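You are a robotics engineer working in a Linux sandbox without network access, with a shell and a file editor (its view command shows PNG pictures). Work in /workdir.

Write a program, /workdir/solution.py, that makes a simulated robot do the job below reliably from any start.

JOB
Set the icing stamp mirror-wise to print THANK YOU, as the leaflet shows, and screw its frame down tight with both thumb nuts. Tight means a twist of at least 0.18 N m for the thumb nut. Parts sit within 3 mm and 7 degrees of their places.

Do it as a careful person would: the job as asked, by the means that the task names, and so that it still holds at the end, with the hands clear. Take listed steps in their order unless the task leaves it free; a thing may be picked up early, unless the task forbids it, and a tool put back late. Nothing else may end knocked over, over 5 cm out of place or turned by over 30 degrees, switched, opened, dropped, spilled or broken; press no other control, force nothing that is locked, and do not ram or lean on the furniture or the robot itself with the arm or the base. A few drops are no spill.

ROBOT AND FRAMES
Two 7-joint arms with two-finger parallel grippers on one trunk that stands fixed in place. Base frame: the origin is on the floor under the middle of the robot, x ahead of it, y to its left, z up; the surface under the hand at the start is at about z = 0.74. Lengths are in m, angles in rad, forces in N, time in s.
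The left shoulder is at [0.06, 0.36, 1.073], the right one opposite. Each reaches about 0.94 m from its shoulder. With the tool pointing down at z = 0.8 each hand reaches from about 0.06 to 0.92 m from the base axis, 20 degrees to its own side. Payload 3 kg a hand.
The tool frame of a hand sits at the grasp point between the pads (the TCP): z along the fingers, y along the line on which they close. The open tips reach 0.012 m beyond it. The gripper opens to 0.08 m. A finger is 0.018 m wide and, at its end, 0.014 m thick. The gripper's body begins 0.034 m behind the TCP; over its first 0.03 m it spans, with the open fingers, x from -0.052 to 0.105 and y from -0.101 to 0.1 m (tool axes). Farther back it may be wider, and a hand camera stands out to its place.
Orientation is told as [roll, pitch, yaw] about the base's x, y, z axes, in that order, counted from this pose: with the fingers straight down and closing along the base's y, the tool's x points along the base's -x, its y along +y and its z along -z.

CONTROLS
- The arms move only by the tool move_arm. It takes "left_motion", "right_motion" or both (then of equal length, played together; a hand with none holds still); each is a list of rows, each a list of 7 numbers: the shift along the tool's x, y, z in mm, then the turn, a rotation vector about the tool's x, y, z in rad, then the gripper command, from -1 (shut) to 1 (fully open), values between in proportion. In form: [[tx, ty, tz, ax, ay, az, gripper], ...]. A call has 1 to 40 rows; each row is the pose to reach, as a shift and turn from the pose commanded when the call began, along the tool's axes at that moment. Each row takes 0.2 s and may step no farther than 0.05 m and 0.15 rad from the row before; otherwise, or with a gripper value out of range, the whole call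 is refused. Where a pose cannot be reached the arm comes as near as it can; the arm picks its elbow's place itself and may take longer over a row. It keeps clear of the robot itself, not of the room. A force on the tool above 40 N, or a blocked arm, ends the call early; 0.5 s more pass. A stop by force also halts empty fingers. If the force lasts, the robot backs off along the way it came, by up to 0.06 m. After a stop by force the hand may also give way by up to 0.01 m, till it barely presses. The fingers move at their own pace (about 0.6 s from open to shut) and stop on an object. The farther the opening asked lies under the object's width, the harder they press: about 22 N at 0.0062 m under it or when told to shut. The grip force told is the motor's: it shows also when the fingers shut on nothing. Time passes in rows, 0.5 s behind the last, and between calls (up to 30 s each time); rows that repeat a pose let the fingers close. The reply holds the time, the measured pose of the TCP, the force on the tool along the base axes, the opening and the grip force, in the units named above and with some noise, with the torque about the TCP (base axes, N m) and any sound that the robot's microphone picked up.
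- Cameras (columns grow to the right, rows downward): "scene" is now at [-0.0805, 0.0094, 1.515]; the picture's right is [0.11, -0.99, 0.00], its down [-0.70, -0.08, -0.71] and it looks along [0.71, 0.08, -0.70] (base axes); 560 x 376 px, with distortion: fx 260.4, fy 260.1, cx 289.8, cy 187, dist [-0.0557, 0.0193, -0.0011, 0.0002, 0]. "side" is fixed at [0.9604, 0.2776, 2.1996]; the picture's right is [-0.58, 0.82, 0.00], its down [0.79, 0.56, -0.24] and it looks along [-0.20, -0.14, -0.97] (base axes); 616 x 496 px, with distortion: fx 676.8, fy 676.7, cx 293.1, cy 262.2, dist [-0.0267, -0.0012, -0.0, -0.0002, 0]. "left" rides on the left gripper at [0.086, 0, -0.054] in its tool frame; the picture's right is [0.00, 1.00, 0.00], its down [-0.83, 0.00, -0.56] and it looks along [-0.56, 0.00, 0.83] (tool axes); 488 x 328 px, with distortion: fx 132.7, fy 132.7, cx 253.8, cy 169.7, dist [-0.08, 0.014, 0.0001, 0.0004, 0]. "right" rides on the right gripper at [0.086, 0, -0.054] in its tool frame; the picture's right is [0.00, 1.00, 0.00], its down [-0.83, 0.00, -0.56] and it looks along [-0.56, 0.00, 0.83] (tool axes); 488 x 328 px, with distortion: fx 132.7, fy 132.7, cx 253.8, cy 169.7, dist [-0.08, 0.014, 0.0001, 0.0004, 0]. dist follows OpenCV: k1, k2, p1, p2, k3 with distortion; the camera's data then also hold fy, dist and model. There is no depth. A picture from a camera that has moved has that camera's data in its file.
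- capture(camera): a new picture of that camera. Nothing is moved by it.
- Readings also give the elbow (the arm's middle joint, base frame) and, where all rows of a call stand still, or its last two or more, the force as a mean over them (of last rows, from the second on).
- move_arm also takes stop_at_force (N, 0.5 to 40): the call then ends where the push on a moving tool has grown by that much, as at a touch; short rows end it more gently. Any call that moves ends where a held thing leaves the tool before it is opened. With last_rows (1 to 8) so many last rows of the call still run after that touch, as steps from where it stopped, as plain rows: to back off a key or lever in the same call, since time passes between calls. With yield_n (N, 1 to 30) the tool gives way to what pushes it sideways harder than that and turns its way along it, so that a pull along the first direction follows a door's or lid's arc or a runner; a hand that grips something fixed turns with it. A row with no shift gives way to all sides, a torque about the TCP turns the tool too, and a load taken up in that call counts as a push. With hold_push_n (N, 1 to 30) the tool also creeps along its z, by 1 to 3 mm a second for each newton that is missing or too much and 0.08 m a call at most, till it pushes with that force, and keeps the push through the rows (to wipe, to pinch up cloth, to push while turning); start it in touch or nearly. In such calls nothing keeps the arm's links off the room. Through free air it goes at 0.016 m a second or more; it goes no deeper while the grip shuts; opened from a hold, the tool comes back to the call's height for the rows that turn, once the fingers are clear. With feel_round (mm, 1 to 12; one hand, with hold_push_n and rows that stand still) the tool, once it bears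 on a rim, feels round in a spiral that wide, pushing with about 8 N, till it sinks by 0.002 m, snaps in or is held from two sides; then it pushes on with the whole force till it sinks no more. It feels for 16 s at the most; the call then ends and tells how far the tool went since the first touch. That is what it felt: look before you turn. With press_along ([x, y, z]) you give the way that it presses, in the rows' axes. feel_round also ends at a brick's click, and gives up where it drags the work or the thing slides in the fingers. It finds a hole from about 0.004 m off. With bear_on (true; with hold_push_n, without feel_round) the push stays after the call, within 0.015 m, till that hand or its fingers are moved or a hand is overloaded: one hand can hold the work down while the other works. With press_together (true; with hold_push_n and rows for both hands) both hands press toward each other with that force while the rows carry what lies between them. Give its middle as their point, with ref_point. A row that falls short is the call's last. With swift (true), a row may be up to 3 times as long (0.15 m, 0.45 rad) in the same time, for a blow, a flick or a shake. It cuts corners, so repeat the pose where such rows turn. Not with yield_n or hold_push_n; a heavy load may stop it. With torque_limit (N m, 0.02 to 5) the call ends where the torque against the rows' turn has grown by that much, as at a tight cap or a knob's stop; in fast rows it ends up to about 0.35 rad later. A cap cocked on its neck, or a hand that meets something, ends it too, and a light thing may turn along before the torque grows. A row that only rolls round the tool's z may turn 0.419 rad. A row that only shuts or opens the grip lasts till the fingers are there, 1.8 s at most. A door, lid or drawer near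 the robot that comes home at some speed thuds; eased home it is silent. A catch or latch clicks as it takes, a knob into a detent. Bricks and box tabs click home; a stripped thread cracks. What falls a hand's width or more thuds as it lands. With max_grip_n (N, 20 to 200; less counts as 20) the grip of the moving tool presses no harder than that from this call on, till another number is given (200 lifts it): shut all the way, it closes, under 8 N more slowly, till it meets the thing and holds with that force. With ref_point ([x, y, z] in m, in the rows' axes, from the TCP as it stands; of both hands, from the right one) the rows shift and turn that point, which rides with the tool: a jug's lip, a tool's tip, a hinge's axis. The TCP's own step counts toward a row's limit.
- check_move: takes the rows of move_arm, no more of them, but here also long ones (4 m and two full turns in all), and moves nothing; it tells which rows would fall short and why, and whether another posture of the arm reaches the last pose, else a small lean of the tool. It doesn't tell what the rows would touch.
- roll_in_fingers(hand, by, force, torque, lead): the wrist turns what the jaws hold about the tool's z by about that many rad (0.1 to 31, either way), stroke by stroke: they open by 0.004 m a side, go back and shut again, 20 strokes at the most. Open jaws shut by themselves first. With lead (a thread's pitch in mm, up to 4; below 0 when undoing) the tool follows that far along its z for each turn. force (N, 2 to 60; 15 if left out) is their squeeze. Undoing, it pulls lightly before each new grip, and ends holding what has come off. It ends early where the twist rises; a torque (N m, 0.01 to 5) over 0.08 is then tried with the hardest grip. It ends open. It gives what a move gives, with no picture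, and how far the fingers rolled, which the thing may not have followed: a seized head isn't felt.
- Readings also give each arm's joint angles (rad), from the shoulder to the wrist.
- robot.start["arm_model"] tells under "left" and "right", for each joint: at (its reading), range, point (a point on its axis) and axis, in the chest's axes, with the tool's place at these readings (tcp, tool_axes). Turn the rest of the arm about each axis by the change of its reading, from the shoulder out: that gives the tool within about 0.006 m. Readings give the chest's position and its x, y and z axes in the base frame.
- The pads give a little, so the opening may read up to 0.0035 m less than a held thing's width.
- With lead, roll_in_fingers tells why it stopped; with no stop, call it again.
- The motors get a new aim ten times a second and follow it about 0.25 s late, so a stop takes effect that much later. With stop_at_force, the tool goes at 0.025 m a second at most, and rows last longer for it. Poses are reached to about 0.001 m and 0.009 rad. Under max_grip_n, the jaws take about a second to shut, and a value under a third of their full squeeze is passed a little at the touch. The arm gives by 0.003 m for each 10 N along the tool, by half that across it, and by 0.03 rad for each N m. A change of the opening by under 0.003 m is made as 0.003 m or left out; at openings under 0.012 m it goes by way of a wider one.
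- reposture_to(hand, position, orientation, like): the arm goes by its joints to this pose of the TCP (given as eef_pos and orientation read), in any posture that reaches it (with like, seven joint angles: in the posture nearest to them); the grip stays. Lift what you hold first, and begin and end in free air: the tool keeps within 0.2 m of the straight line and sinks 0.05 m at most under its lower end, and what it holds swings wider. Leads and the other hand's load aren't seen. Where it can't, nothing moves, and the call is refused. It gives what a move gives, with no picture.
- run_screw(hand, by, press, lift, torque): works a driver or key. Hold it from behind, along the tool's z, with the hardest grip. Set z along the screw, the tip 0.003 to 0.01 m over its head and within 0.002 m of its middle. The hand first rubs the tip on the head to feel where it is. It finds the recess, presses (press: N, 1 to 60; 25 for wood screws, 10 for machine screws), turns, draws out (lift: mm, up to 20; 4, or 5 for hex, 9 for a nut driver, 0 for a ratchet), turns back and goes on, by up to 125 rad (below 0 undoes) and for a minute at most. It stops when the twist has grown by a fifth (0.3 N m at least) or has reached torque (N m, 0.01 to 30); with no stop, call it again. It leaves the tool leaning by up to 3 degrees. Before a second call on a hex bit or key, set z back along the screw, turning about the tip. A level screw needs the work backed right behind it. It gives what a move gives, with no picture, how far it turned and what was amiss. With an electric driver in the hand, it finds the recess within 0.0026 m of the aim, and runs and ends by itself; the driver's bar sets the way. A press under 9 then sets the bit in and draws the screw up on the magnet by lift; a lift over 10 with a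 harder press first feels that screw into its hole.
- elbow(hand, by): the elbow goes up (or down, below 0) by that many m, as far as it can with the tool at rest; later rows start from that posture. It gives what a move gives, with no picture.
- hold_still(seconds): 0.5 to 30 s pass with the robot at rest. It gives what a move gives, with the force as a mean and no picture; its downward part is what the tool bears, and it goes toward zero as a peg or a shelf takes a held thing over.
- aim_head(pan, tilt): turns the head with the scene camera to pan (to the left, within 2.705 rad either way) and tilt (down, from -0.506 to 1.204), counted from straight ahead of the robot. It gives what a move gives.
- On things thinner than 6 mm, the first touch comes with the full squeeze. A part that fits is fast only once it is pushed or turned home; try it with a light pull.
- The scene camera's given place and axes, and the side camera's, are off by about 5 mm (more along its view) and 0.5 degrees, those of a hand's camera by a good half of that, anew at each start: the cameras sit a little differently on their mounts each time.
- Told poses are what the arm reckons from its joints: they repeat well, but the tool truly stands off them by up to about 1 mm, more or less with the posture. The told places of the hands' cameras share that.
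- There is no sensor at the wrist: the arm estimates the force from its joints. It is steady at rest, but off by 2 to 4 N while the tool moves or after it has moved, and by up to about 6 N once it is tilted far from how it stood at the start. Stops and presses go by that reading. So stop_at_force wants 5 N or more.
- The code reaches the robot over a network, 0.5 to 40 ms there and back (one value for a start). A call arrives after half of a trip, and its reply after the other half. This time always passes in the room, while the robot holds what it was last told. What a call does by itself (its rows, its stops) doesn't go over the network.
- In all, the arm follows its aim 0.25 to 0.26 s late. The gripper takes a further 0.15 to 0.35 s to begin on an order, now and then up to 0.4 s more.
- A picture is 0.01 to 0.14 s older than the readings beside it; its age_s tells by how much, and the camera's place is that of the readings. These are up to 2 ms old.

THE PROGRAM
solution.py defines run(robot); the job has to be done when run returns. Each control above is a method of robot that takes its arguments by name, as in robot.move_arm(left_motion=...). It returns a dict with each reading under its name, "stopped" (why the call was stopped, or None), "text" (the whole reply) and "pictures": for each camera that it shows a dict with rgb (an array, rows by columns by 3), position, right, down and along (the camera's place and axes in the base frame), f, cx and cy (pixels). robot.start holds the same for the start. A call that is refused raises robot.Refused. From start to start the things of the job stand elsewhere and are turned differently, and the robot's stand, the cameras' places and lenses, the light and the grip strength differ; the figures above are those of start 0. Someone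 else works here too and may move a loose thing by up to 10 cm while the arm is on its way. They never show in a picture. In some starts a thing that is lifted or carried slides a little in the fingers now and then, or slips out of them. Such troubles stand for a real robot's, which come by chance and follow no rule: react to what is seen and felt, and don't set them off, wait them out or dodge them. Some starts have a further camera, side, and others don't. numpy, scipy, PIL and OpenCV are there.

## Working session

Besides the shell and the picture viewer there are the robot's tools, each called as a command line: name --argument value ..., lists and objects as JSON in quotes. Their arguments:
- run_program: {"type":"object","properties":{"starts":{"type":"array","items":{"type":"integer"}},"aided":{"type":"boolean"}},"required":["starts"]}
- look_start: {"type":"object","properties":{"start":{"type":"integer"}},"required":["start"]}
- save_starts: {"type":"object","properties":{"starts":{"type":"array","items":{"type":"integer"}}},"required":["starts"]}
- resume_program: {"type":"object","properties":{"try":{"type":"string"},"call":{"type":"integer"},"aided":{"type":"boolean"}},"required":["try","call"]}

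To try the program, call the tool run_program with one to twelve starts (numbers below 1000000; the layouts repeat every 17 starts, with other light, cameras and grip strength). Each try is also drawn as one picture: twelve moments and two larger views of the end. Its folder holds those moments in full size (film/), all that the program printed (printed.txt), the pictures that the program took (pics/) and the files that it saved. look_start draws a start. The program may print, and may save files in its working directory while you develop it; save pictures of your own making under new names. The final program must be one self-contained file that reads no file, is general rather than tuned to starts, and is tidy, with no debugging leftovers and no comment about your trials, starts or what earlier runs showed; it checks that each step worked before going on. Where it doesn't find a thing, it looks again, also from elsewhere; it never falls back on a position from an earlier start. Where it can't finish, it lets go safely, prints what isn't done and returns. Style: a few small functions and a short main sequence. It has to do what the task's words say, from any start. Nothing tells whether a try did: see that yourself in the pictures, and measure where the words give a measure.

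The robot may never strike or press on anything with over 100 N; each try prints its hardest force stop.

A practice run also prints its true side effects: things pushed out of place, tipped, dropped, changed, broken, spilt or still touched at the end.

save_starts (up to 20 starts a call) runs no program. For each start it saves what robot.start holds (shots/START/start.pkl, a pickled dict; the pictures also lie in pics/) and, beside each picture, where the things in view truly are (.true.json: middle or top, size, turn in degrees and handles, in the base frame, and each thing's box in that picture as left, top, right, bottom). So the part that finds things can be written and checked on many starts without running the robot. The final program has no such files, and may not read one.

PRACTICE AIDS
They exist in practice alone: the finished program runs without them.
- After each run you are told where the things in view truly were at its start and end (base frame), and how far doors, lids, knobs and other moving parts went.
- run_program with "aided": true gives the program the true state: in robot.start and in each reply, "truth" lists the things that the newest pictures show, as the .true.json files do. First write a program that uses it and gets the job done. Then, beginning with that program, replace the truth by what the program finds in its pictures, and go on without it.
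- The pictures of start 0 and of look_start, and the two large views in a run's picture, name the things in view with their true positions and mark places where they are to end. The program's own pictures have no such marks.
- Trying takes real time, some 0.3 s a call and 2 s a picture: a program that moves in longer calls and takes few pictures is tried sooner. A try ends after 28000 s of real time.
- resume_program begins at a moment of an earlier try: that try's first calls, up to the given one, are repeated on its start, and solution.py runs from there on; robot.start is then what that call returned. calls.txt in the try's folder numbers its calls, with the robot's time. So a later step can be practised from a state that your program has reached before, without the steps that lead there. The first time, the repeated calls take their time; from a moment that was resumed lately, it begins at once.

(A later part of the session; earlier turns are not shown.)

```bash
cd /workdir; cat src/e_plan.py src/f_scene.py
```

```text
# ---------------------------------------------------------------- planning a pick and a place

class Relief:
    """The height of everything on the table, with a small margin, as a map."""
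    CELL, MARGIN = 1.5 * MM, 1.8 * MM
    GRID = plane((0.3, 1.15), (-0.75, 0.75), 2.0, CELL)

    def __init__(self, boxes):
        self.height = np.full(self.GRID.shape[:2], TABLE + self.MARGIN)
        for solid in boxes:
            window = tuple(slice(max(cells.min() - 3, 0), cells.max() + 4) for cells in self.cells(corners_of([solid])))
            enter, leave = crossing(solid, self.GRID[window], -UP, self.MARGIN)
            self.height[window] = np.maximum(self.height[window], np.where(enter < leave, 2.0 - enter, 0))

    def cells(self, points):
        return tuple(np.clip(np.int32((points[..., k] - self.GRID[0, 0, k]) / self.CELL + 0.5), 0, size - 1)
                     for k, size in enumerate(self.GRID.shape[:2]))

    def clash(self, tools, openings):
        """The cost of how deep hands at these poses reach into something."""
        points = np.float32(HAND_POINTS + np.multiply.outer(openings, HAND_SPREAD))
        points = carry(np.float32(tools), points)
        depth = np.maximum((self.height[self.cells(points)] - points[..., 2]).max(-1), 0) / MM
        return 2 * depth + 0.5 * depth ** 2

    def free_spots(self):
        """Points on the board, and how much room there is round each."""
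        bare = abs(self.height - BOARD_TOP - self.MARGIN) < MM
        room = cv2.distanceTransform(np.uint8(bare), cv2.DIST_L2, 5)[::8, ::8] * self.CELL
        return self.GRID[::8, ::8][room > 0.018] * [1, 1, 0] + BOARD_TOP * UP, room[room > 0.018]


def skin(solid, spacing):
    """Points on the faces of a box."""
    T, half = solid
    points = np.array(list(itertools.product(*(np.linspace(-1, 1, 2 + int(2 * size / spacing)) for size in half))))
    return carry(T, points[abs(points).max(1) == 1] * half)


FINGER_SKINS = [skin(solid, spacing) for solid, spacing in zip(FINGERS, (5 * MM, 9 * MM) * 2)]
HAND_POINTS = np.concatenate(FINGER_SKINS + [skin(solid, 17 * MM) for solid in PALM + CAMERA])
HAND_SPREAD = np.zeros_like(HAND_POINTS)
HAND_SPREAD[:sum(map(len, FINGER_SKINS)), 1] = np.repeat([0.5, 0.5, -0.5, -0.5], list(map(len, FINGER_SKINS)))
PAD = np.array(list(itertools.product(np.linspace(-9, 9, 5), [0], np.linspace(-12, 12, 7)))) * MM
LEANS = np.radians(np.arange(-32, 49, 8))  # About the closing line; the camera goes up with them.

# How a small thing is handled: how far beyond the grasp point its middle lies when it is fitted, its widths
# along its axes, and the faces on which it can lie, each with the regrasps that it then still takes.
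Handling = namedtuple("Handling", "depth widths faces regrasps")
TILE_HANDLING = Handling(10 * MM, np.array([20, 20, 23.5]) * MM,
                         np.array([UP, (1, 0, 0), (-1, 0, 0), (0, 0.98, -0.19), (0, -0.98, -0.19), -UP]), np.r_[0, 1, 1, 1, 1, 2])
NUT_HANDLING = Handling(9 * MM, np.array([26.8, 26.8, 11]) * MM, np.array([UP, -UP]), np.r_[0, 0])

Grasps = namedtuple("Grasps", "tool held opening width cost")
Plan = namedtuple("Plan", "cost arm grasp release")


class Thing:
    """A loose tile or nut as it was last seen."""

    def __init__(self, merit, kind, T):
        self.merit, self.kind, self.pose = merit, kind, T

    @property
    def handling(self):
        return NUT_HANDLING if self.kind == "nut" else TILE_HANDLING

    @property
    def fitting_holds(self):
        """The two poses in the tool frame in which it can be fitted."""
        return pose(self.handling.depth * UP, DOWN @ spin([0, np.pi]))


def squared(thing, yaw):
    """How pads that close at a yaw square a thing up: by what angle, to what attitude, and along which of its axes."""
    closing, axes = spin(yaw)[:, 1], thing.pose[:3, :3]
    if thing.kind == "nut":
        z = axes[:, 2] * np.copysign(1, axes[2, 2])
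        x = unit(np.cross(closing, z) + 1e-9)
        axes = np.c_[x, np.cross(z, x), z]
    k = np.argmax(abs(closing @ axes))
    turn = swing(axes[:, k] * np.sign(closing @ axes[:, k]), closing)
    return np.linalg.norm(turn), rot(turn) @ axes, k


def grasps_of(thing, relief):
    """The ways of taking a thing from above with the closing line level, each with its cost."""
    T, handling = thing.pose, thing.handling
    level = T[:3, np.argmin(abs(T[2, :2]))] if thing.kind != "nut" or tilt(T) < 0.1 else np.cross(T[:3, 2], UP)
    lean, depth, shift, spare = (grid.ravel() for grid in np.meshgrid(
        LEANS, handling.depth + np.arange(-6, 7, 3) * MM, np.array([-5, 0, 5]) * MM, np.array([8, 13, 19]) * MM))
    found = []
    for yaw in np.arctan2(level[1], level[0]) + np.arange(32) * np.pi / 16:
        skew, axes, k = squared(thing, yaw)
        if skew > 0.5:
            continue
        tools = tool(T[:3, 3], yaw, np.outer(lean, spin(yaw)[:, 1])) @ pose(np.c_[shift, 0 * shift, -depth])
        held = inverse(tools) @ pose(T[:3, 3], axes)
        pad = carry(inverse(held), PAD)
        touch = (abs(pad) < handling.widths / 2).all(-1).mean(-1)
        on_flange = (thing.kind != "nut" and k == 1) * (pad[..., 2].min(-1) < -5 * MM)
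        opening = handling.widths[k] + spare
        cost = 25 * skew ** 2 + abs(lean) + 3 * (k == 2) + 15 * on_flange - 0.1 * spare / MM + 2
        cost += 6 * (1 - touch) + 150 * np.maximum(0.17 - touch, 0) + relief.clash(tools, opening)
        found.append((tools, held, opening, np.full(len(cost), handling.widths[k]), cost))
    grasps = Grasps(*map(np.concatenate, zip(*found)))
    return Grasps(*(column[grasps.cost < grasps.cost.min() + 60] for column in grasps))


def fitting_strain(arm, held, goals):
    return np.min([arm.strain(goal @ inverse(held)) for goal in goals], axis=0)


def plan_fitting(thing, grasps, goals, arms):
    """The best way of taking a thing straight to its place."""
    fits = np.min([abs(grasps.held - held).max((1, 2)) for held in thing.fitting_holds], axis=0) < 1e-4
    costs = np.array([grasps.cost + 1e3 * ~fits + 10 * (arm.strain(grasps.tool) + fitting_strain(arm, grasps.held, goals))
                      + 0.5 * rank for rank, arm in enumerate(arms)])
    a, g = np.unravel_index(costs.argmin(), costs.shape)
    return Plan(costs[a, g], arms[a], Grasps(*(column[g] for column in grasps)), None)


def best_spot(thing, relief, arm, release, grasp, goals, fitters):
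    """Where on the board to let go of a thing, so that it is easily taken to its place from there."""
    spots, room = relief.free_spots()
    index, yaw = (grid.ravel() for grid in np.meshgrid(np.arange(len(spots)), np.arange(16) * np.pi / 8))
    stands, lying = pose(spots[index], spin(yaw)), release @ grasp.held
    upright = stands @ pose(lying[2, 3] * UP, rot(swing(lying[:3, 2], UP)) @ lying[:3, :3])
    onward = np.min([fitter.strain(upright @ inverse(held)) + fitting_strain(fitter, held, goals)
                     + 0.1 * np.linalg.norm(spots[index] - fitter.shoulder, axis=1)
                     for fitter in fitters for held in thing.fitting_holds], axis=0)
    tools = stands @ moved(release, -lying[:3, 3] * [1, 1, 0])
    cost = 10 * arm.strain(tools) + onward + 0.02 * (np.maximum(0.05 - room[index], 0) / MM) ** 2
    short = np.argsort(cost + np.random.uniform(0, 3, len(cost)))[:1200]
    cost = cost[short] + relief.clash(tools[short], np.full(len(short), grasp.width + 16 * MM))
    return cost.min(), tools[short[cost.argmin()]]


def plan_regrasp(thing, grasps, relief, goals, arms, fitters):
    """The best way of putting a thing down on the board, turned toward upright and in easy reach."""
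    best = Plan(np.inf, None, None, None)
    choices = []
    for lean, (rank, arm) in itertools.product(LEANS, enumerate(arms)):
        release = tool([0, 0, 0], 0, [0, lean, 0])
        lying = release @ grasps.held
        angles = np.arccos(np.clip(lying[:, 2, :3] @ thing.handling.faces.T, -1, 1))
        landing = (15 * thing.handling.regrasps + 8 * angles + 200 * np.maximum(angles - 0.56, 0)).min(1)
        foot = -carry(lying, corners_of(SHAPES[thing.kind].boxes))[..., 2].min(1)
        height = np.maximum(foot, 2.2 * MM - carry(release, HAND_CORNERS)[:, 2].min())
        cost = grasps.cost + 10 * arm.strain(grasps.tool) + landing + abs(lean) + (height - foot) / MM + 0.5 * rank + 12
        g = cost.argmin()
        choices.append((cost[g], arm, Grasps(*(column[g] for column in grasps)), moved(release, height[g] * UP)))
    for cost, arm, grasp, release in sorted(choices, key=lambda choice: choice[0]):
        if cost < best.cost:
            extra, release = best_spot(thing, relief, arm, release, grasp, goals, fitters)
            best = min(best, Plan(cost + extra, arm, grasp, release), key=lambda plan: plan.cost)
    return best


# ---------------------------------------------------------------- keeping track of the table

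LOOSE_COUNT = 12
SURE, LIKELY, POSSIBLE = 0.75, 0.55, 0.4  # Merits of a fit.
SURVEY = [(-0.18, 0.1, 0), (-0.18, 0.3, 0), (-0.04, 0.3, 0), (-0.04, 0.1, 0),
          (0.07, 0.1, np.pi), (0.07, 0.3, np.pi), (0.18, 0.3, np.pi), (0.18, 0.1, np.pi)]
CLOSE_UPS = [(0, 0.015), (2.1, 0.015), (np.pi, 0.08), (4.2, 0.015)]
ROUND_SLAB = [(-np.pi / 2, 0.04), (0, 0.03), (np.pi / 2, 0.04), (np.pi, 0.05)]
SHIFTS = (0, 0.04, -0.04)  # By how much the camera's stations move when it has to look again.


class Scene:
    """The arms, and where everything was last seen."""

    def __init__(self, robot):
        self.arms = [Arm(robot, "left"), Arm(robot, "right")]
        self.board = self.block = self.frame = self.frame_rest = None
        self.loose, self.fitted, self.framed = [], [], False

    def use(self, arm):
        """Clears the table for one arm, which then comes first in the list."""
        self.arms.sort(key=lambda other: other is not arm)
        self.arms[1].park()
        return arm

    def arm_on(self, side):
        return max(self.arms, key=lambda arm: arm.side * side)

    def fitted_boxes(self):
        return [solid for kind, seat in self.fitted for solid in placed(self.block @ seat, SHAPES[kind].boxes)]

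    def boxes(self, without=None):
        boxes = placed(self.block, BLOCK_BOXES) + placed(self.frame, [PLATE, *LIPS]) + self.fitted_boxes()
        return boxes + [solid for thing in self.loose if thing is not without
                        for solid in placed(thing.pose, SHAPES[thing.kind].boxes)]

    def boxes_round(self, point, without=None):
        return [solid for solid in self.boxes(without)
                if np.linalg.norm(solid.pose[:3, 3] - point) < 0.05 + solid.half.max()]

    def relief(self, thing, without=None):
        """The table, with room kept for the leaflet that slopes up behind the board, and for the walls."""
        behind = max(0.2, carry(inverse(self.board), thing.pose[:3, 3])[1] + 0.024)
        leaflet = self.board @ pose([0, behind, TABLE - BOARD_TOP], rot([np.radians(52), 0, 0]))
        walls = [box((x - 50, x + 50), (-400, 400), (0, 400)) for x in (-600, 600)]
        return Relief(self.boxes(without) + placed(self.board, BOARD.boxes + walls) + placed(self.frame_rest, [PLATE])
                      + placed(self.block, [PLATE]) + placed(leaflet, [box((-600, 600), (10, 400), (-10, 0))]))

    def ground(self, point):
        """About the height on which something rests at a point."""
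        for slab in (self.frame, self.block, self.frame_rest):
            if (abs(carry(inverse(slab), point)[:2]) < PLATE.half[:2]).all():
                return slab[2, 3]
        return (TABLE + BOARD_TOP) / 2

    def locate_block(self, views):
        if self.framed:
            self.block = locate(views, STAMP, self.block, self.arms[1].hand)
            self.frame = self.block @ FRAME_SEAT
        else:
            self.block = locate(views, BLOCK, self.block, self.fitted_boxes())

    def known(self, point, without=None):
        places = [thing.pose for thing in self.loose if thing is not without] + [self.block @ seat for _, seat in self.fitted]
        return any(np.linalg.norm((T[:3, 3] - point)[:2]) < 0.016 for T in places)


def locate(views, shape, T, others=(), slack=FLAT):
    """The pose of the board, the block or the frame, which has to be near the one given."""
    T = refine(views, shape, T, slack, others, radii=(8, 5, 3, 2, 1.5))
    if agreement(views, shape, T[None]).item() < 0.3:
        raise Trouble("a part of the stamp is not where it was seen")
    return T


def spot_frame(views):
    """The frame, which lies on its rest unless it has fallen on to the board or the tiles, or leans between."""
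    def fit(height, lean, slack):
        rough = spot_slab(views, STEEL, PLATE.half[:2], height) @ pose(rotation=rot([lean, 0, 0]))
        T = refine(views, FRAME, rough, slack, radii=(8, 5, 3, 2, 1.5))
        return agreement(views, FRAME, T[None]).item(), T

    fits = [fit(FRAME_TOP, 0, FLAT)]
    if fits[0][0] < SURE:
        fits += [fit(height, lean, FREE) for height in (0.76, 0.773, 0.786, 0.799) for lean in (-0.2, 0, 0.2, 0.4)]
    return max(fits, key=lambda fit: fit[0])[1]


def overview(scene, shift):
    """Finds the board, the frame and the block from high up."""
    views = [scene.use(arm).look_at([0.58 - shift, (0.15 - shift) * arm.side], 0, 0, 1.02) for arm in list(scene.arms)]
    scene.board = locate(views, BOARD, spot_slab(views, BLUE, (0.3, 0.165), BOARD_TOP))
    if scene.framed:
        scene.block = spot_slab(views, STEEL, PLATE.half[:2], BLOCK_TOP + FRAME_SEAT[2, 3]) @ inverse(FRAME_SEAT)
    else:
        scene.frame = spot_frame(views)
        scene.block = spot_slab(views, TEAL, (0.108, 0.049), BLOCK_TOP)
    scene.locate_block(views)


def calibrate(scene, arm):
    """Measures how the camera sits on a hand, from views of the block from all sides."""
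    views = scene.use(arm).look_round(scene.block[:3, 3], ROUND_SLAB, CRUISE)
    arm.mount += mount_error(views, [locate([view], BLOCK, locate([view], BLOCK, scene.block, slack=FREE), slack=FREE) for view in views])
    scene.locate_block(views)


def settled(views, merit, kind, T, others):
    """A fit, made exact by knowing that a thing which is nearly level stands flat on the board or the table."""
    if kind == "nut" and T[2, 2] < 0:
        T = T @ pose(rotation=DOWN)
    if tilt(T) < 0.22:
        half = 5.5 * MM if kind == "nut" else 10 * MM
        foot = T[2, 3] - half
        level = min((TABLE, BOARD_TOP), key=lambda z: abs(z - foot)) if foot < BOARD_TOP + 6 * MM else foot
        T = refine(views, SHAPES[kind], pose([*T[:2, 3], level + half], spin(heading(T))), FLAT, others, radii=(2, 1.5))
    return Thing(merit, kind, T)


def notice(scene, views):
    """Looks in the views for the tiles and nuts that are missing. Gives the spots where they still may be."""
    doubtful = []
    for spot in sorted(busy_spots(views), key=lambda spot: scene.ground(spot) > BOARD_TOP):
        centre = np.r_[spot[:2], scene.ground(spot) + 11 * MM]
        close = best_views(views, centre, 4)
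        if len(close) > 1 and not scene.known(centre):
            others = scene.boxes_round(centre)
            thing = settled(close, *recognise(close, centre, WIDE, others), others)
            if thing.merit < POSSIBLE:
                doubtful.append(centre)
            elif not scene.known(thing.pose[:3, 3]):
                scene.loose.append(thing)
        if sum(thing.merit > LIKELY for thing in scene.loose) + len(scene.fitted) >= LOOSE_COUNT:
            return []
    return [centre for centre in doubtful if scene.ground(centre) < BOARD_TOP]


def survey(scene, shift):
    """Looks over the whole table from near by, and takes stock of the tiles and nuts."""
    views = [scene.use(arm).look_at(scene.board[:2, 3] + [x + shift, (y + shift) * arm.side], yaw, 0.086, 0.875)
             for arm in list(scene.arms) for x, y, yaw in SURVEY]
    scene.board = locate(views, BOARD, scene.board)
    if not scene.framed:
        scene.frame = locate(views, FRAME, scene.frame)
    closes = [best_views(views, thing.pose[:3, 3], 4) for thing in scene.loose]
    scene.loose = [thing for thing, close in zip(scene.loose, closes)
                   if close and best_fit(close, [(0, thing.kind, thing.pose)], 1, ())[0] > LIKELY]
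    for rank, centre in enumerate(notice(scene, views)[:8]):
        if not scene.known(centre):
            scene.loose.append(Thing(POSSIBLE / (2 + rank), "tile", pose(centre)))


def examine(scene, arm, thing):
    """Looks at a thing from several sides. Gives what is there now, if anything."""
    centre = thing.pose[:3, 3]
    views = scene.use(arm).look_round(centre, CLOSE_UPS[:4 if thing.kind == "tile" else 3], max(0.825, centre[2] + 0.055))
    scene.loose.remove(thing)
    others = scene.boxes_round(centre)
    fit = recognise(views, centre, NEAR, others)
    if fit[0] < LIKELY:
        fit = max(fit, recognise(views, centre, WIDE, others), key=lambda fit: fit[0])
    thing = settled(views, *fit, others)
    if thing.merit > POSSIBLE and not scene.known(thing.pose[:3, 3]):
        scene.loose.append(thing)
        return thing
    notice(scene, views)
    return None


def find(scene, kind, goals):
    """A loose thing of a kind, just examined, or else a tipped tile that may turn out to be it."""
    def handiness(arm):
        reach = np.linalg.norm(thing.pose[:3, 3] - arm.shoulder)
        return 200 * max(reach - 0.84, 0) + min(fitting_strain(arm, thing.fitting_holds, goals).min(), 2) + reach

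    def promising(thing):
        return thing.kind == kind or (thing.kind == "tile" and kind != "nut")

    for shift in SHIFTS:
        tried = []
        while options := [thing for thing in scene.loose if thing not in tried and (promising(thing) or thing.merit < SURE or shift)]:
            thing = max(options, key=lambda thing: (thing.kind == kind, promising(thing), thing.merit))
            seen = examine(scene, min(scene.arms, key=handiness), thing)
            if seen and promising(seen):
                return seen
            tried.append(seen)
            gone = not seen and thing.merit > LIKELY and not any(other.kind == kind for other in scene.loose)
            if gone or len(tried) > 2 * LOOSE_COUNT:
                break
        overview(scene, shift)
        survey(scene, shift)
    raise Trouble(f"the {kind} was not found")
```

```bash
cd /workdir; cat src/c_see.py; cat z_dev.py; cat build.sh
```

```text
# ---------------------------------------------------------------- seeing

def gradient(image):
    return (cv2.Sobel(image, -1, 1, 0) + 1j * cv2.Sobel(image, -1, 0, 1)) / 8


class View:
    """A picture from a hand's camera. The mount holds that camera's measured error."""

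    def __init__(self, picture, position, mount, blinds):
        self.rgb = np.asarray(picture["rgb"], np.float32)
        self.told = pose(position, np.array([picture[k] for k in ("right", "down", "along")]).T)
        self.focus = picture["f"], picture.get("fy", picture["f"])
        self.centre = complex(picture["cx"], picture["cy"])
        self.lens = picture.get("dist", np.zeros(5))
        self.mount, self.blinds = mount, blinds

    @property
    def pose(self):
        return self.told @ step(self.mount)

    def project(self, points):
        """Where points appear, as column + 1j * row."""
        T = self.pose
        local = (points - T[:3, 3]) @ T[:3, :3]
        depth = np.maximum(local[..., 2], 1e-3)
        x, y = local[..., 0] / depth, local[..., 1] / depth
        k1, k2, p1, p2, k3 = self.lens
        r2 = x * x + y * y
        bend = 1 + r2 * (k1 + r2 * (k2 + r2 * k3))
        u = x * bend + 2 * p1 * x * y + p2 * (r2 + 2 * x * x)
        v = y * bend + 2 * p2 * x * y + p1 * (r2 + 2 * y * y)
        return self.focus[0] * u + 1j * self.focus[1] * v + self.centre

    def holds(self, pixels, margin=4):
        rows, columns = self.rgb.shape[:2]
        return (pixels.real > margin) & (pixels.real < columns - margin) & (pixels.imag > margin) & (pixels.imag < 0.78 * rows)

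    @lru_cache(maxsize=48)
    def channel(self, colour, blur):
        return cv2.GaussianBlur(self.rgb @ np.float32(colour), (0, 0), blur)

    @lru_cache(maxsize=32)
    def slope(self, colour, blur):
        """Which way a colour grows at each pixel, as a complex number that is about 1 long at an edge."""
        slope = gradient(self.channel(colour, blur))
        return slope / np.hypot(abs(slope), np.float32(2.5 / blur))

    def plan(self, points):
        """The logarithm of the colours seen at a grid of points, and where they are in sight."""
        pixels = self.project(points)
        colours = cv2.remap(self.rgb, np.float32(pixels.real), np.float32(pixels.imag), cv2.INTER_LINEAR)
        return np.log(colours + 12), self.holds(pixels) & ~hidden(self.pose[:3, 3], points, self.blinds)


def outline(view, edges, T):
    """How a part's edges should look at the pose(s) T: their pixels, their normals toward the
    brighter side, their length in pixels (0 where out of sight) and how sure that side is."""
    eye = (carry(inverse(T), view.pose[None, :3, 3]))
    sight = unit(eye - edges.points)
    first, second = dot(sight, edges.first), dot(sight, edges.second)
    pixels = view.project(carry(T, edges.points))
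    tangent = (view.project(carry(T, edges.points + edges.along * MM)) - pixels) / MM
    normal = 1j * tangent / (abs(tangent) + 1e-9)
    across = np.cross(edges.along, sight)
    inward = -np.sign(dot(across, edges.first + edges.second))
    rise_1, rise_2 = T[..., 2, :3] @ edges.first.T, T[..., 2, :3] @ edges.second.T
    crease = np.minimum(first, second) > 0
    shade = np.sign(dot(across, edges.first - edges.second)) * (rise_1 - rise_2)
    side = np.where(crease, shade, inward)
    sure = np.where(crease, np.minimum(abs(shade), 1), 1)
    seen = (np.maximum(first, second) > 0.05) & view.holds(pixels) & ~hidden(eye, edges.points, edges.blinds)
    seen &= ~crease | ((edges.colour == LIGHT) & (np.minimum(first, second) > 0.25))
    return pixels, normal * np.where(side < 0, -1, 1), abs(tangent) * edges.length * seen, sure


def find_edges(view, shape, T, radius, others):
    """Searches across each edge of a shape for the step in the picture."""
    found = []
    for edges in shape.parts:
        pixels, normal, length, sure = outline(view, edges, T)
        keep = (length > 0) & ~hidden(view.pose[:3, 3], carry(T, edges.points), view.blinds + others)
        offsets = np.arange(-radius - 0.75, radius + 0.8, 0.25)
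        probes = pixels[keep, None, None] + normal[keep, None, None] * (offsets[:, None] + 1j * np.arange(-1, 2))
        profile = ndimage.map_coordinates(view.channel(edges.colour, 0.6), [probes.imag, probes.real],
                                          order=1, mode="nearest").mean(-1)
        slope = profile[:, 4:] - profile[:, :-4]
        slope = np.where(sure[keep, None] < 0.4, abs(slope), slope)
        peak = (slope[:, 1:-1] > slope[:, :-2]) & (slope[:, 1:-1] >= slope[:, 2:])
        merit = np.where(peak, slope[:, 1:-1], 0) * np.exp(-(offsets[3:-3] / radius) ** 2)
        best, index = merit.argmax(1), np.arange(len(merit))
        a, b, c = (slope[index, best + k] for k in range(3))
        shift = offsets[3:-3][best] + 0.125 * np.clip((a - c) / np.minimum(a - 2 * b + c, -1e-6), -1, 1)
        weight = (merit.max(1) > 0) * b * b / (b * b + 25) * np.minimum(length[keep], 3) / 3
        found.append((edges.points[keep], pixels[keep] + shift * normal[keep], normal[keep], weight))
    return [np.concatenate(column) for column in zip(*found)]


def solve(residuals, weights, scale, slack):
    """A robust least-squares step. The slack tells how far each unknown is likely to be off."""
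    base = residuals(np.zeros(len(slack)))
    jacobian = np.array([(residuals(0.01 * row) - base) / 0.01 for row in np.diag(slack)]).T
    change = np.zeros(len(slack))
    for _ in range(6):
        weight = weights / (1 + ((base + jacobian @ change) / scale) ** 2)
        change = -np.linalg.solve(jacobian.T @ (jacobian * weight[:, None]) + np.eye(len(slack)),
                                  jacobian.T @ (weight * base))
    return change * slack


FREE = np.array([0.01, 0.01, 0.01, 0.3, 0.3, 0.3])
FLAT = FREE * [1, 1, 0, 0, 0, 1]


def refine(views, shape, T, slack=FREE, others=(), radii=(4, 3, 2, 1.5)):
    """Fits a shape's pose to the edges in the views."""
    for radius in radii:
        matches = [find_edges(view, shape, T, radius, list(others)) for view in views]

        def residuals(change):
            moved = T @ step(change)
            return np.concatenate([((view.project(carry(moved, points)) - pixels) / normal).real
                                   for view, (points, pixels, normal, _) in zip(views, matches)])

        T = T @ step(solve(residuals, np.concatenate([match[3] for match in matches]), radius / 4, slack))
    return T


def mount_error(views, poses):
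    """How a camera truly sits on its hand, from the poses that the block seems to have in its views."""
    relative = [inverse(view.pose) @ T for view, T in zip(views, poses)]
    level = pose([*poses[0][:2, 3], BLOCK_TOP], spin(heading(poses[0])))

    def residuals(change):
        errors = [inverse(level @ step(change[6:])) @ view.told @ step(change[:6]) @ T
                  for view, T in zip(views, relative)]
        return np.concatenate([np.r_[E[:3, 3] / (0.4 * MM), rotvec(E[:3, :3]) / 0.002] for E in errors])

    return solve(residuals, 1, 3, np.r_[[2.5 * MM] * 3, [0.004] * 3, FLAT])[:6]


def plane(x_span, y_span, z, cell):
    x, y = np.meshgrid(np.arange(*x_span, cell), np.arange(*y_span, cell), indexing="ij")
    return np.stack([x, y, np.full_like(x, z)], -1)


def spot_slab(views, colour, half, z):
    """Roughly where an oblong of a colour lies, with its long side across the robot."""
    cell = 4 * MM
    grid = plane((0.4, 1.0), (-0.56, 0.6), z, cell)
    plans = [view.plan(grid) for view in views]
    seen = sum(sight for _, sight in plans)
    tint = sum((colours @ colour) * sight for colours, sight in plans) / np.maximum(seen, 1)
    tint = np.float32(np.where(seen, tint, np.median(tint[seen > 0])))
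    extent = np.hypot(*half) + 0.02
    offsets = plane((-extent, extent), (-extent, extent), 0, cell)
    best = -np.inf, None
    for yaw in np.radians(np.arange(-135, -44, 2.5)):
        outside = (abs(offsets @ spin(yaw))[..., :2] - half).max(-1)
        inner, outer = (outside < 0) & (outside > -0.016), (outside > 0) & (outside < 0.012)
        match = cv2.filter2D(tint, -1, np.float32(inner / inner.sum() - outer / outer.sum()))
        cell_index = np.unravel_index(match.argmax(), match.shape)
        if match[cell_index] > best[0]:
            best = match[cell_index], pose(grid[cell_index], spin(yaw))
    return best[1]


def agreement(views, shape, poses, shifts=np.zeros((1, 3)), blur=0.7):
    """How well the edges in the views bear out each pose at each shift, from about 0 to 1."""
    def flat(pixels):
        return np.int32(np.round(pixels.imag) * slope.shape[1] + np.round(pixels.real))

    score, total = 0, 1e-9
    for view, edges in itertools.product(views, shape.parts):
        pixels, normal, length, sure = outline(view, edges, poses)
        centre = poses[0, :3, 3]
        moves = view.project(centre + shifts) - view.project(centre)
        slope = view.slope(edges.colour, blur)
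        row, column = np.nonzero(length)
        spots, index = np.unique(np.round(pixels[row, column]), return_inverse=True)
        field = slope.take(flat(spots)[:, None] + flat(moves), mode="clip")
        for power, share in ((1, 0.6 * sure), (2, 1 - 0.6 * sure)):
            weights = (length * share)[row, column] * normal[row, column] ** power
            for part in (np.real, np.imag):
                template = np.bincount(row * len(spots) + index, part(weights), len(poses) * len(spots))
                score = score + np.float32(template).reshape(len(poses), -1) @ part(field ** power).copy()
        total = total + length.sum(1, keepdims=True)
    return score / total


def directions(count):
    """Directions spread evenly over the sphere, from straight up to straight down."""
    z, angle = np.linspace(1, -1, count), np.arange(count) * np.pi * (3 - 5 ** 0.5)
    return np.c_[np.sqrt(1 - z * z) * np.cos(angle), np.sqrt(1 - z * z) * np.sin(angle), z]


TILE_TURNS = np.array([rot(swing(UP, d)) @ spin(a) for d in directions(170) for a in np.arange(12) * np.pi / 12])
NUT_TURNS = np.array([rot(swing(UP, d)) for d in directions(300)[:165]])
CUBE_TURNS = [pose(rotation=rot(swing(UP, d)) @ spin(a)) for d in (*np.eye(3), *-np.eye(3)) for a in (0, np.pi / 2)]
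NEAR = np.array(list(itertools.product(range(-8, 9, 2), range(-8, 9, 2), range(-9, 10, 3)))) * MM
WIDE = np.array(list(itertools.product(range(-21, 22, 3), range(-21, 22, 3), range(-8, 9, 4)))) * MM


def guesses(views, kind, turns, centre, shifts):
    """A thing's best place near a point for each of some attitudes, with its score, the best first."""
    scores = agreement(views, SHAPES[kind], pose(centre, turns), shifts, blur=1.6)
    return [(scores[k].max(), kind, pose(centre + shifts[scores[k].argmax()], turns[k]))
            for k in np.argsort(-scores.max(1))[:8]]


def best_fit(views, options, count, others):
    """Fits the most promising of some guesses and gives the best of them as merit, kind and pose."""
    fits = [(kind, refine(views, SHAPES[kind], T, others=others, radii=(3, 2, 1.5)))
            for _, kind, T in sorted(options, key=lambda option: -option[0])[:count]]
    return max(((merit(views, kind, T), kind, T) for kind, T in fits), key=lambda fit: fit[0])


def busy_spots(views):
    """Where the views show edges of several directions close together, as small things have them."""
    grid = plane((0.46, 0.96), (-0.56, 0.6), BOARD_TOP + 8 * MM, 1.5 * MM)
    total, weights = 0, 1e-9
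    for view in views:
        colours, sight = view.plan(grid)
        slope = gradient(cv2.GaussianBlur(colours[..., 0], (0, 0), 0.8))
        square = slope ** 2 / (abs(slope) ** 2 + 0.06 ** 2)
        edges, real, imaginary = (cv2.GaussianBlur(part.copy(), (0, 0), 6) for part in (abs(square), square.real, square.imag))
        ray = view.pose[:3, 3] - grid
        weight = cv2.erode(np.uint8(sight), np.ones((21, 21))) * np.maximum(unit(ray)[..., 2] - 0.55, 0) ** 2
        total, weights = total + weight * np.sqrt(abs(edges - np.hypot(real, imaginary))), weights + weight
    busy = total / weights * (weights > 0.03)
    peaks = (busy == ndimage.maximum_filter(busy, 15)) & (busy > 0.5)
    return grid[peaks][np.argsort(-busy[peaks])]


def best_views(views, point, count):
    """The views that show a point from nearest by."""
    def distance(view):
        eye = view.pose[:3, 3]
        clear = view.holds(view.project(point), 25) and not hidden(eye, point + CORNERS * 0.015, view.blinds).any()
        return np.linalg.norm(eye - point) + (not clear)
    return [view for view in sorted(views, key=distance)[:count] if distance(view) < 1]


def ink_mismatch(views, T):
    """How far the colours in the views speak against a tile's letter being on the face that T says."""
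    face = plane((-7 * MM, 8 * MM), (-7 * MM, 8 * MM), 0, 2 * MM)
    plain = np.concatenate([carry(turn, face + 10 * MM * UP) for turn in CUBE_TURNS[::2] if turn[2, 2] < 0.5])
    inked = face * [0.8, 0.9, 0] + 12.3 * MM * UP
    tints = []
    for points in (plain, inked):
        tints.append([])
        for view in views:
            colours, sight = view.plan(carry(T, points))
            sight &= ~hidden(view.pose[:3, 3], carry(T, points), placed(T, TILE_BOXES[:2]))
            tints[-1].extend((colours[..., 0] - colours[..., 2])[sight])
    stray, ink = (np.clip(abs(np.array(tint) - np.median(tints[0] or [0])) / 0.2 - 0.6, 0, 1) for tint in tints)
    return (stray.sum() + np.maximum(0, 0.45 * len(ink) - ink.sum()) * 3) / max(len(stray) + len(ink), 1)


GLYPH_GRID = plane((-8.75 * MM, 9 * MM), (-8.75 * MM, 9 * MM), 12.5 * MM, 0.5 * MM)
GLYPHS = {name: cv2.GaussianBlur(cv2.resize(glyph_picture(name), (36, 36), interpolation=cv2.INTER_AREA) / 255, (0, 0), 1)
          for name in STROKES}


def likeness(views, glyph, T):
    """How much a tile's face looks like a glyph, in shade and in tint, in the view that faces it best."""
    view = max(views, key=lambda view: unit(view.pose[:3, 3] - T[:3, 3]) @ T[:3, 2])
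    red, green, blue = view.plan(carry(T, GLYPH_GRID))[0].reshape(-1, 3).T
    tint = red - blue if glyph == "heart" else blue - red
    return np.mean([np.corrcoef(ink + 1e-6 * np.arange(len(ink)), GLYPHS[glyph].ravel())[0, 1] for ink in (-green, tint)])


def yellowness(views, T):
    """How yellow the views are where a nut would be, from 0 to 1."""
    body = carry(T, np.c_[ring(9 * MM, 12), np.zeros(12)])[None]
    return np.clip(2 * np.median([view.plan(body)[0] @ YELLOW for view in views]) - 0.8, 0, 1)


def merit(views, kind, T):
    fit = agreement(views, SHAPES[kind], T[None]).item()
    if kind == "cube":
        return fit
    if kind == "nut":
        return fit * yellowness(views, T)
    return fit - ink_mismatch(views, T) + (1.5 * (likeness(views, kind, T) - 0.65) if kind in GLYPHS else 0)


def best_glyph(views, turns, centre, shifts, others):
    options = [guess for glyph in GLYPHS for guess in guesses(views, glyph, turns, centre, shifts)[:3]]
    return best_fit(views, options, 12, others)


def recognise(views, centre, shifts, others=()):
    """The nut or tile near a point. A tile whose glyph does not face up is of the kind "tile"."""
    nut = best_fit(views, guesses(views, "nut", NUT_TURNS, centre, shifts), 3, others)
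    if nut[0] > 0.55:
        return nut
    turns = spin(np.arange(36) * np.pi / 18)
    standing = best_glyph(views, turns, centre, shifts, others)
    if standing[0] > 0.85:
        return standing
    cube = best_fit(views, guesses(views, "cube", TILE_TURNS, centre, shifts), 6, others)[2]
    loose = best_fit(views, [(0, "tile", cube @ turn) for turn in CUBE_TURNS], len(CUBE_TURNS), others)
    fits = [best_fit(views, guesses(views, "tile", turns @ rest, centre, shifts), 2, others) for rest in RESTS[1:]]
    if 0.2 < tilt(loose[2]) < 1.1:
        fits.append(best_glyph(views, loose[2][:3, :3] @ turns[::9], centre, shifts, others))
    return max([nut, loose, standing, *fits], key=lambda fit: fit[0])


# ================================================================ development only
import resource, pickle, time, traceback, functools
np.set_printoptions(suppress=True, linewidth=220, precision=2)
_log = open('log.txt', 'w'); _S = {'truth': {}, 'views': [], 'tag': '', 'calls': 0, 't': 0}
def log(*a): print('[%d %.0fs]' % (_S['calls'], _S['t']), *a, file=_log, flush=True)
def fmt(T): return '(%.1f %.1f %.1f yaw %.1f tilt %.1f)' % (*(T[:3, 3] * 1e3), np.degrees(heading(T)), np.degrees(tilt(T)))
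def ftool(T):
    l, y = lean_and_yaw(T); return '(%.1f %.1f %.1f yaw %.1f lean %.0f)' % (*(T[:3, 3] * 1e3), np.degrees(y), np.degrees(l @ spin(y)[:, 1]))
def true_near(p, word=''):
    L = [t for t in _S.get('last', []) if (word in t['name'] if word else 'tile' in t['name'] or 'nut' in t['name'])]
    if not L: return ''
    t = min(L, key=lambda t: np.linalg.norm(np.array(t['centre']) - p))
    return 'TRUE %s d=%s yaw %s tilt %s' % (t['name'], ((np.array(t['centre']) - p) * 1e3).round(1), t['yaw'], t['tilt'])
class Proxy:
    def __init__(s, robot): s._r = robot; s.start = robot.start; s.Refused = robot.Refused
    def __getattr__(s, name):
        f = getattr(s._r, name)
        def g(**kw):
            r = f(**kw); _S['calls'] += 1; _S['t'] = r.get('t', _S['t'])
            if name == 'capture' and 'truth' in r: _S['last'] = r['truth']
            if 'left_elbow' in r:
                if r['left_elbow'][1] > 0.425 or r['right_elbow'][1] < -0.46: log('    ELBOW', name, r['left_elbow'], r['right_elbow'], r['left_eef_pos'], r['right_eef_pos'])
                _S['grip'] = max(_S.get('grip', 0), r['left_gripper_force'], r['right_gripper_force'])
                _S['el'] = max(_S.get('el', 0), r['left_elbow'][1]); _S['er'] = min(_S.get('er', 0), r['right_elbow'][1]); _S['ne'] = _S.get('ne', 0) + (name == 'elbow')
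            extra = [l for l in r.get('text', '').split('\n') if not l.startswith(('left', 'right', 'chest', 'head', 't:'))]
            if name != 'capture' and (r.get('stopped') or extra): log('   ', name, extra)
            return r
        return g
def safely(f, *a, **k):
    try: f and f(*a, **k)
    except Exception as e: log('HOOK', repr(e))
def hook(owner, name, before=None, after=None):
    get = (lambda: globals()[name]) if owner is None else (lambda: getattr(owner, name))
    try: f = get()
    except (KeyError, AttributeError): return
    @functools.wraps(f)
    def g(*a, **k):
        safely(before, *a, **k)
        try: r = f(*a, **k)
        except Trouble as e:
            if not getattr(e, 'told', 0): log('TROUBLE in', name, e); e.told = 1; _S['nt'] = _S.get('nt', 0) + 1
            raise
        safely(after, r, *a, **k)
        return r
    globals().__setitem__(name, g) if owner is None else setattr(owner, name, g)
def tag(t): _S['tag'] = t
def keep_view(v, arm):
    if arm.opening == 0 and arm.read('width') > 0.001 and _S.get('last'):
        t = min(_S['last'], key=lambda t: np.linalg.norm(np.array(t.get('centre', (9, 9, 9))) - arm.at[:3, 3]))
        log('  in hand', t['name'], carry(inverse(arm.at), t['centre']) * 1e3, 'yaw', t['yaw'], 'tilt', t['tilt'], 'w', arm.read('width'))
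    _S['views'].append(dict(rgb=cv2.imencode('.png', np.uint8(v.rgb))[1], told=v.told, focus=v.focus, centre=v.centre, lens=v.lens, mount=arm.mount, blinds=[tuple(b) for b in v.blinds],
                            tag=_S['tag'], hand=arm.name, at=arm.at, width=arm.read('width'), truth=_S.get('last'), call=_S['calls']))
def state(scene, note):
    pickle.dump(dict(board=scene.board, block=scene.block, frame=scene.frame, frame_rest=scene.frame_rest, fitted=list(scene.fitted), framed=scene.framed,
                     loose=[(t.merit, t.kind, t.pose) for t in scene.loose], arms=[(a.name, a.mount, a.opening, a.aim, a.eye) for a in scene.arms]), open('state_%d.pkl' % _S['calls'], 'wb'))
    log('STATE', note)
def restore(robot, path):
    d = pickle.loads(path); pics = robot.start.setdefault('pictures', {})
    for h in ('left', 'right'):
        pics.setdefault(h, {'position': np.zeros(3)})
    robot.start.setdefault('arm_model', {h: {'point': [None, [0.06, y, 0]]} for h, y in (('left', .36), ('right', -.36))})
    if 'left_eef_pos' not in robot.start: robot.start.update(robot.hold_still(seconds=0.5), pictures=pics)
    scene = Scene(robot)
    for k in ('board', 'block', 'frame', 'frame_rest', 'fitted', 'framed'): setattr(scene, k, d[k])
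    scene.loose = [Thing(*t) for t in d['loose']]; A = {a.name: a for a in scene.arms}; scene.arms = [A[a[0]] for a in d['arms']]
    for a, (_, m, o, aim, eye) in zip(scene.arms, d['arms']): a.mount, a.opening, a.aim, a.eye = m, o, aim, eye
    return scene
def show(t): return '%s %.2f %s' % (t.kind, t.merit, fmt(t.pose)) if t else 'nothing'
hook(Arm, 'look', after=keep_view)
hook(Arm, 'travel'); hook(Arm, 'rise')
hook(None, 'overview', lambda *a: tag('overview'), lambda r, s, *a: log('overview', fmt(s.board), fmt(s.block), fmt(s.frame)))
hook(None, 'calibrate', lambda *a: tag('calibrate'), lambda r, s, arm: log('mount', arm.name, arm.mount * 1e3, fmt(s.block), true_near(s.block[:3, 3], 'block')))
hook(None, 'draw_block_near', lambda *a: tag('draw'), lambda r, s: log('drawn', fmt(s.block), true_near(s.block[:3, 3], 'block')))
def loose(s): return ' '.join('%s:%.2f(%.0f,%.0f)' % (t.kind, t.merit, *t.pose[:2, 3] * 1e3) for t in s.loose)
hook(None, 'survey', lambda *a: (tag('survey'), log('survey')), lambda r, s, *a: log('loose', loose(s)))
hook(None, 'notice', after=lambda r, s, v: len(v) < 9 and log('noticed', loose(s)))
hook(None, 'examine', lambda s, arm, t: tag('examine ' + t.kind), lambda r, s, arm, t: log('examine', arm.name, t.kind, '->', show(r), true_near((r or t).pose[:3, 3])))
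hook(None, 'plan_fitting', after=lambda r, *a: r.cost > 8 and log(' fitting cost %.1f' % r.cost))
hook(None, 'plan_regrasp', after=lambda r, *a: log(' regrasp cost %.1f' % r.cost, r.arm.name, ftool(r.release)))
hook(None, 'take', lambda arm, g: tag('take') or log(' take', arm.name, ftool(g.tool), 'open %.0f cost %.1f' % (g.opening * 1e3, g.cost)), lambda r, arm, g: log(' held', r[:3, 3] * 1e3, 'width', arm.read('width'), arm.read('gripper_force')))
hook(None, 'fit', lambda s, arm, t, *a: tag('fit ' + t.kind))
hook(None, 'check_seat', lambda s, arm, t, *a: tag('check ' + t.kind), lambda r, s, arm, t, seats: log(' check', r, fmt(inverse(s.block) @ t.pose), true_near(t.pose[:3, 3])))
hook(None, 'bring', lambda s, k, *a: state(s, 'bring ' + k))
for _n in ('screw_on', 'tighten'): hook(None, _n, (lambda n: lambda s, arm: (state(s, n + arm.name), tag('screw')))(_n), (lambda n: lambda r, s, arm: log(n, arm.name, r, truth('nut'), truth('stamp')))(_n))
hook(None, 'looks_like', after=lambda r, v, k, T: log('   looks', k, '%.2f' % (yellowness(v, T) if k == 'nut' else likeness(v, k, T))))
hook(None, 'check_type', lambda *a: tag('type'))
hook(None, 'lay_frame', lambda s: (state(s, 'frame'), tag('frame')))
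hook(None, 'frame_seated', after=lambda r, s, *a: log(' frame', r, fmt(inverse(s.block @ FRAME_SEAT) @ s.frame), true_near(s.frame[:3, 3], 'stamp frame')))
def truth(word): return ' '.join('%s %s yaw %s tilt %s;' % (t['name'], t['centre'], t['yaw'], t['tilt']) for t in _S.get('last', []) if word in t['name'])
hook(None, 'nut_gap', after=lambda r, s, arm: log(' gap', arm.name, r and r * 1e3, truth('nut')))
hook(None, 'after_slide', after=lambda r, v, arm, t, h: apart(r, h) and log(' SLID', apart(r, h) * 1e3))
hook(None, 'spot_frame', after=lambda r, v: log(' spot_frame', fmt(r), '%.2f' % agreement(v, FRAME, r[None]).item(), truth('stamp frame')))
hook(None, 'wring', after=lambda r, s, arm, *a: log(' wring', a, r))
def nut_yaws(): return [(t['yaw'], t['centre']) for t in _S.get('last', []) if 'nut' in t['name'] or 'block' in t['name']]
hook(Arm, 'roll', after=lambda r, arm, *a, **k: log(' roll', r, ftool(arm.at), arm.read('width'), arm.read('moment'), [arm.readings[('left' if arm.side < 0 else 'right') + k] for k in ('_eef_pos', '_contact_force', '_orientation')]))
hook(Scene, 'locate_block', after=lambda r, s, v: s.framed and log('   true', fmt(s.block), nut_yaws()))
hook(None, 'persist', after=None); hook(None, 'let_go', lambda arm: log('let_go', arm.name, holding(arm)))
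hook(None, 'find'); hook(None, 'handle'); hook(None, 'put_down')
hook(None, 'locate', after=lambda r, v, shape, T, *a, **k: _S['tag'].split()[0] not in ('calibrate',) and log('  locate', [n for n in ('BOARD', 'BLOCK', 'FRAME', 'STAMP') if globals()[n] is shape][0], len(v), '%.2f' % agreement(v, shape, r[None]).item(), 'moved', (r[:3, 3] - T[:3, 3]) * 1e3, '%.2f' % np.degrees(heading(r) - heading(T))))
def _go(r, arm, T, **k):
    if k and (not r or _S['tag'].split()[0] in ('fit', 'draw', 'frame', 'screw')): log('  go', r, ftool(T), 'err', (arm.at[:3, 3] - T[:3, 3]) * 1e3, 'F', arm.read('contact_force'))
hook(Arm, 'go', after=_go)
_run = run
def run(robot):
    t0 = time.time()
    try: globals().get('experiment', _run)(Proxy(robot))
    except Exception: log(traceback.format_exc()); print(traceback.format_exc()[-250:])
    print('grip', _S.get('grip'), 'elbow', _S.get('el'), 'troubles', _S.get('nt', 0))
    log('END real %.0f cpu %.0f pictures %d' % (time.time() - t0, time.process_time(), len(_S['views'])), 'rss', resource.getrusage(0).ru_maxrss // 1000, 'elbows', _S.get('el'), _S.get('er'), _S.get('ne'))
    pickle.dump(_S['views'], open('views.pkl', 'wb'))
#!/bin/sh
# build.sh final | dev [experiment.py]
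cd /workdir
if [ "$1" = final ]; then cat src/*.py > solution.py; else cat src/*.py z_dev.py $2 > solution.py; fi
python -c "compile(open('solution.py').read(),'s','exec')" && wc -l solution.py
```

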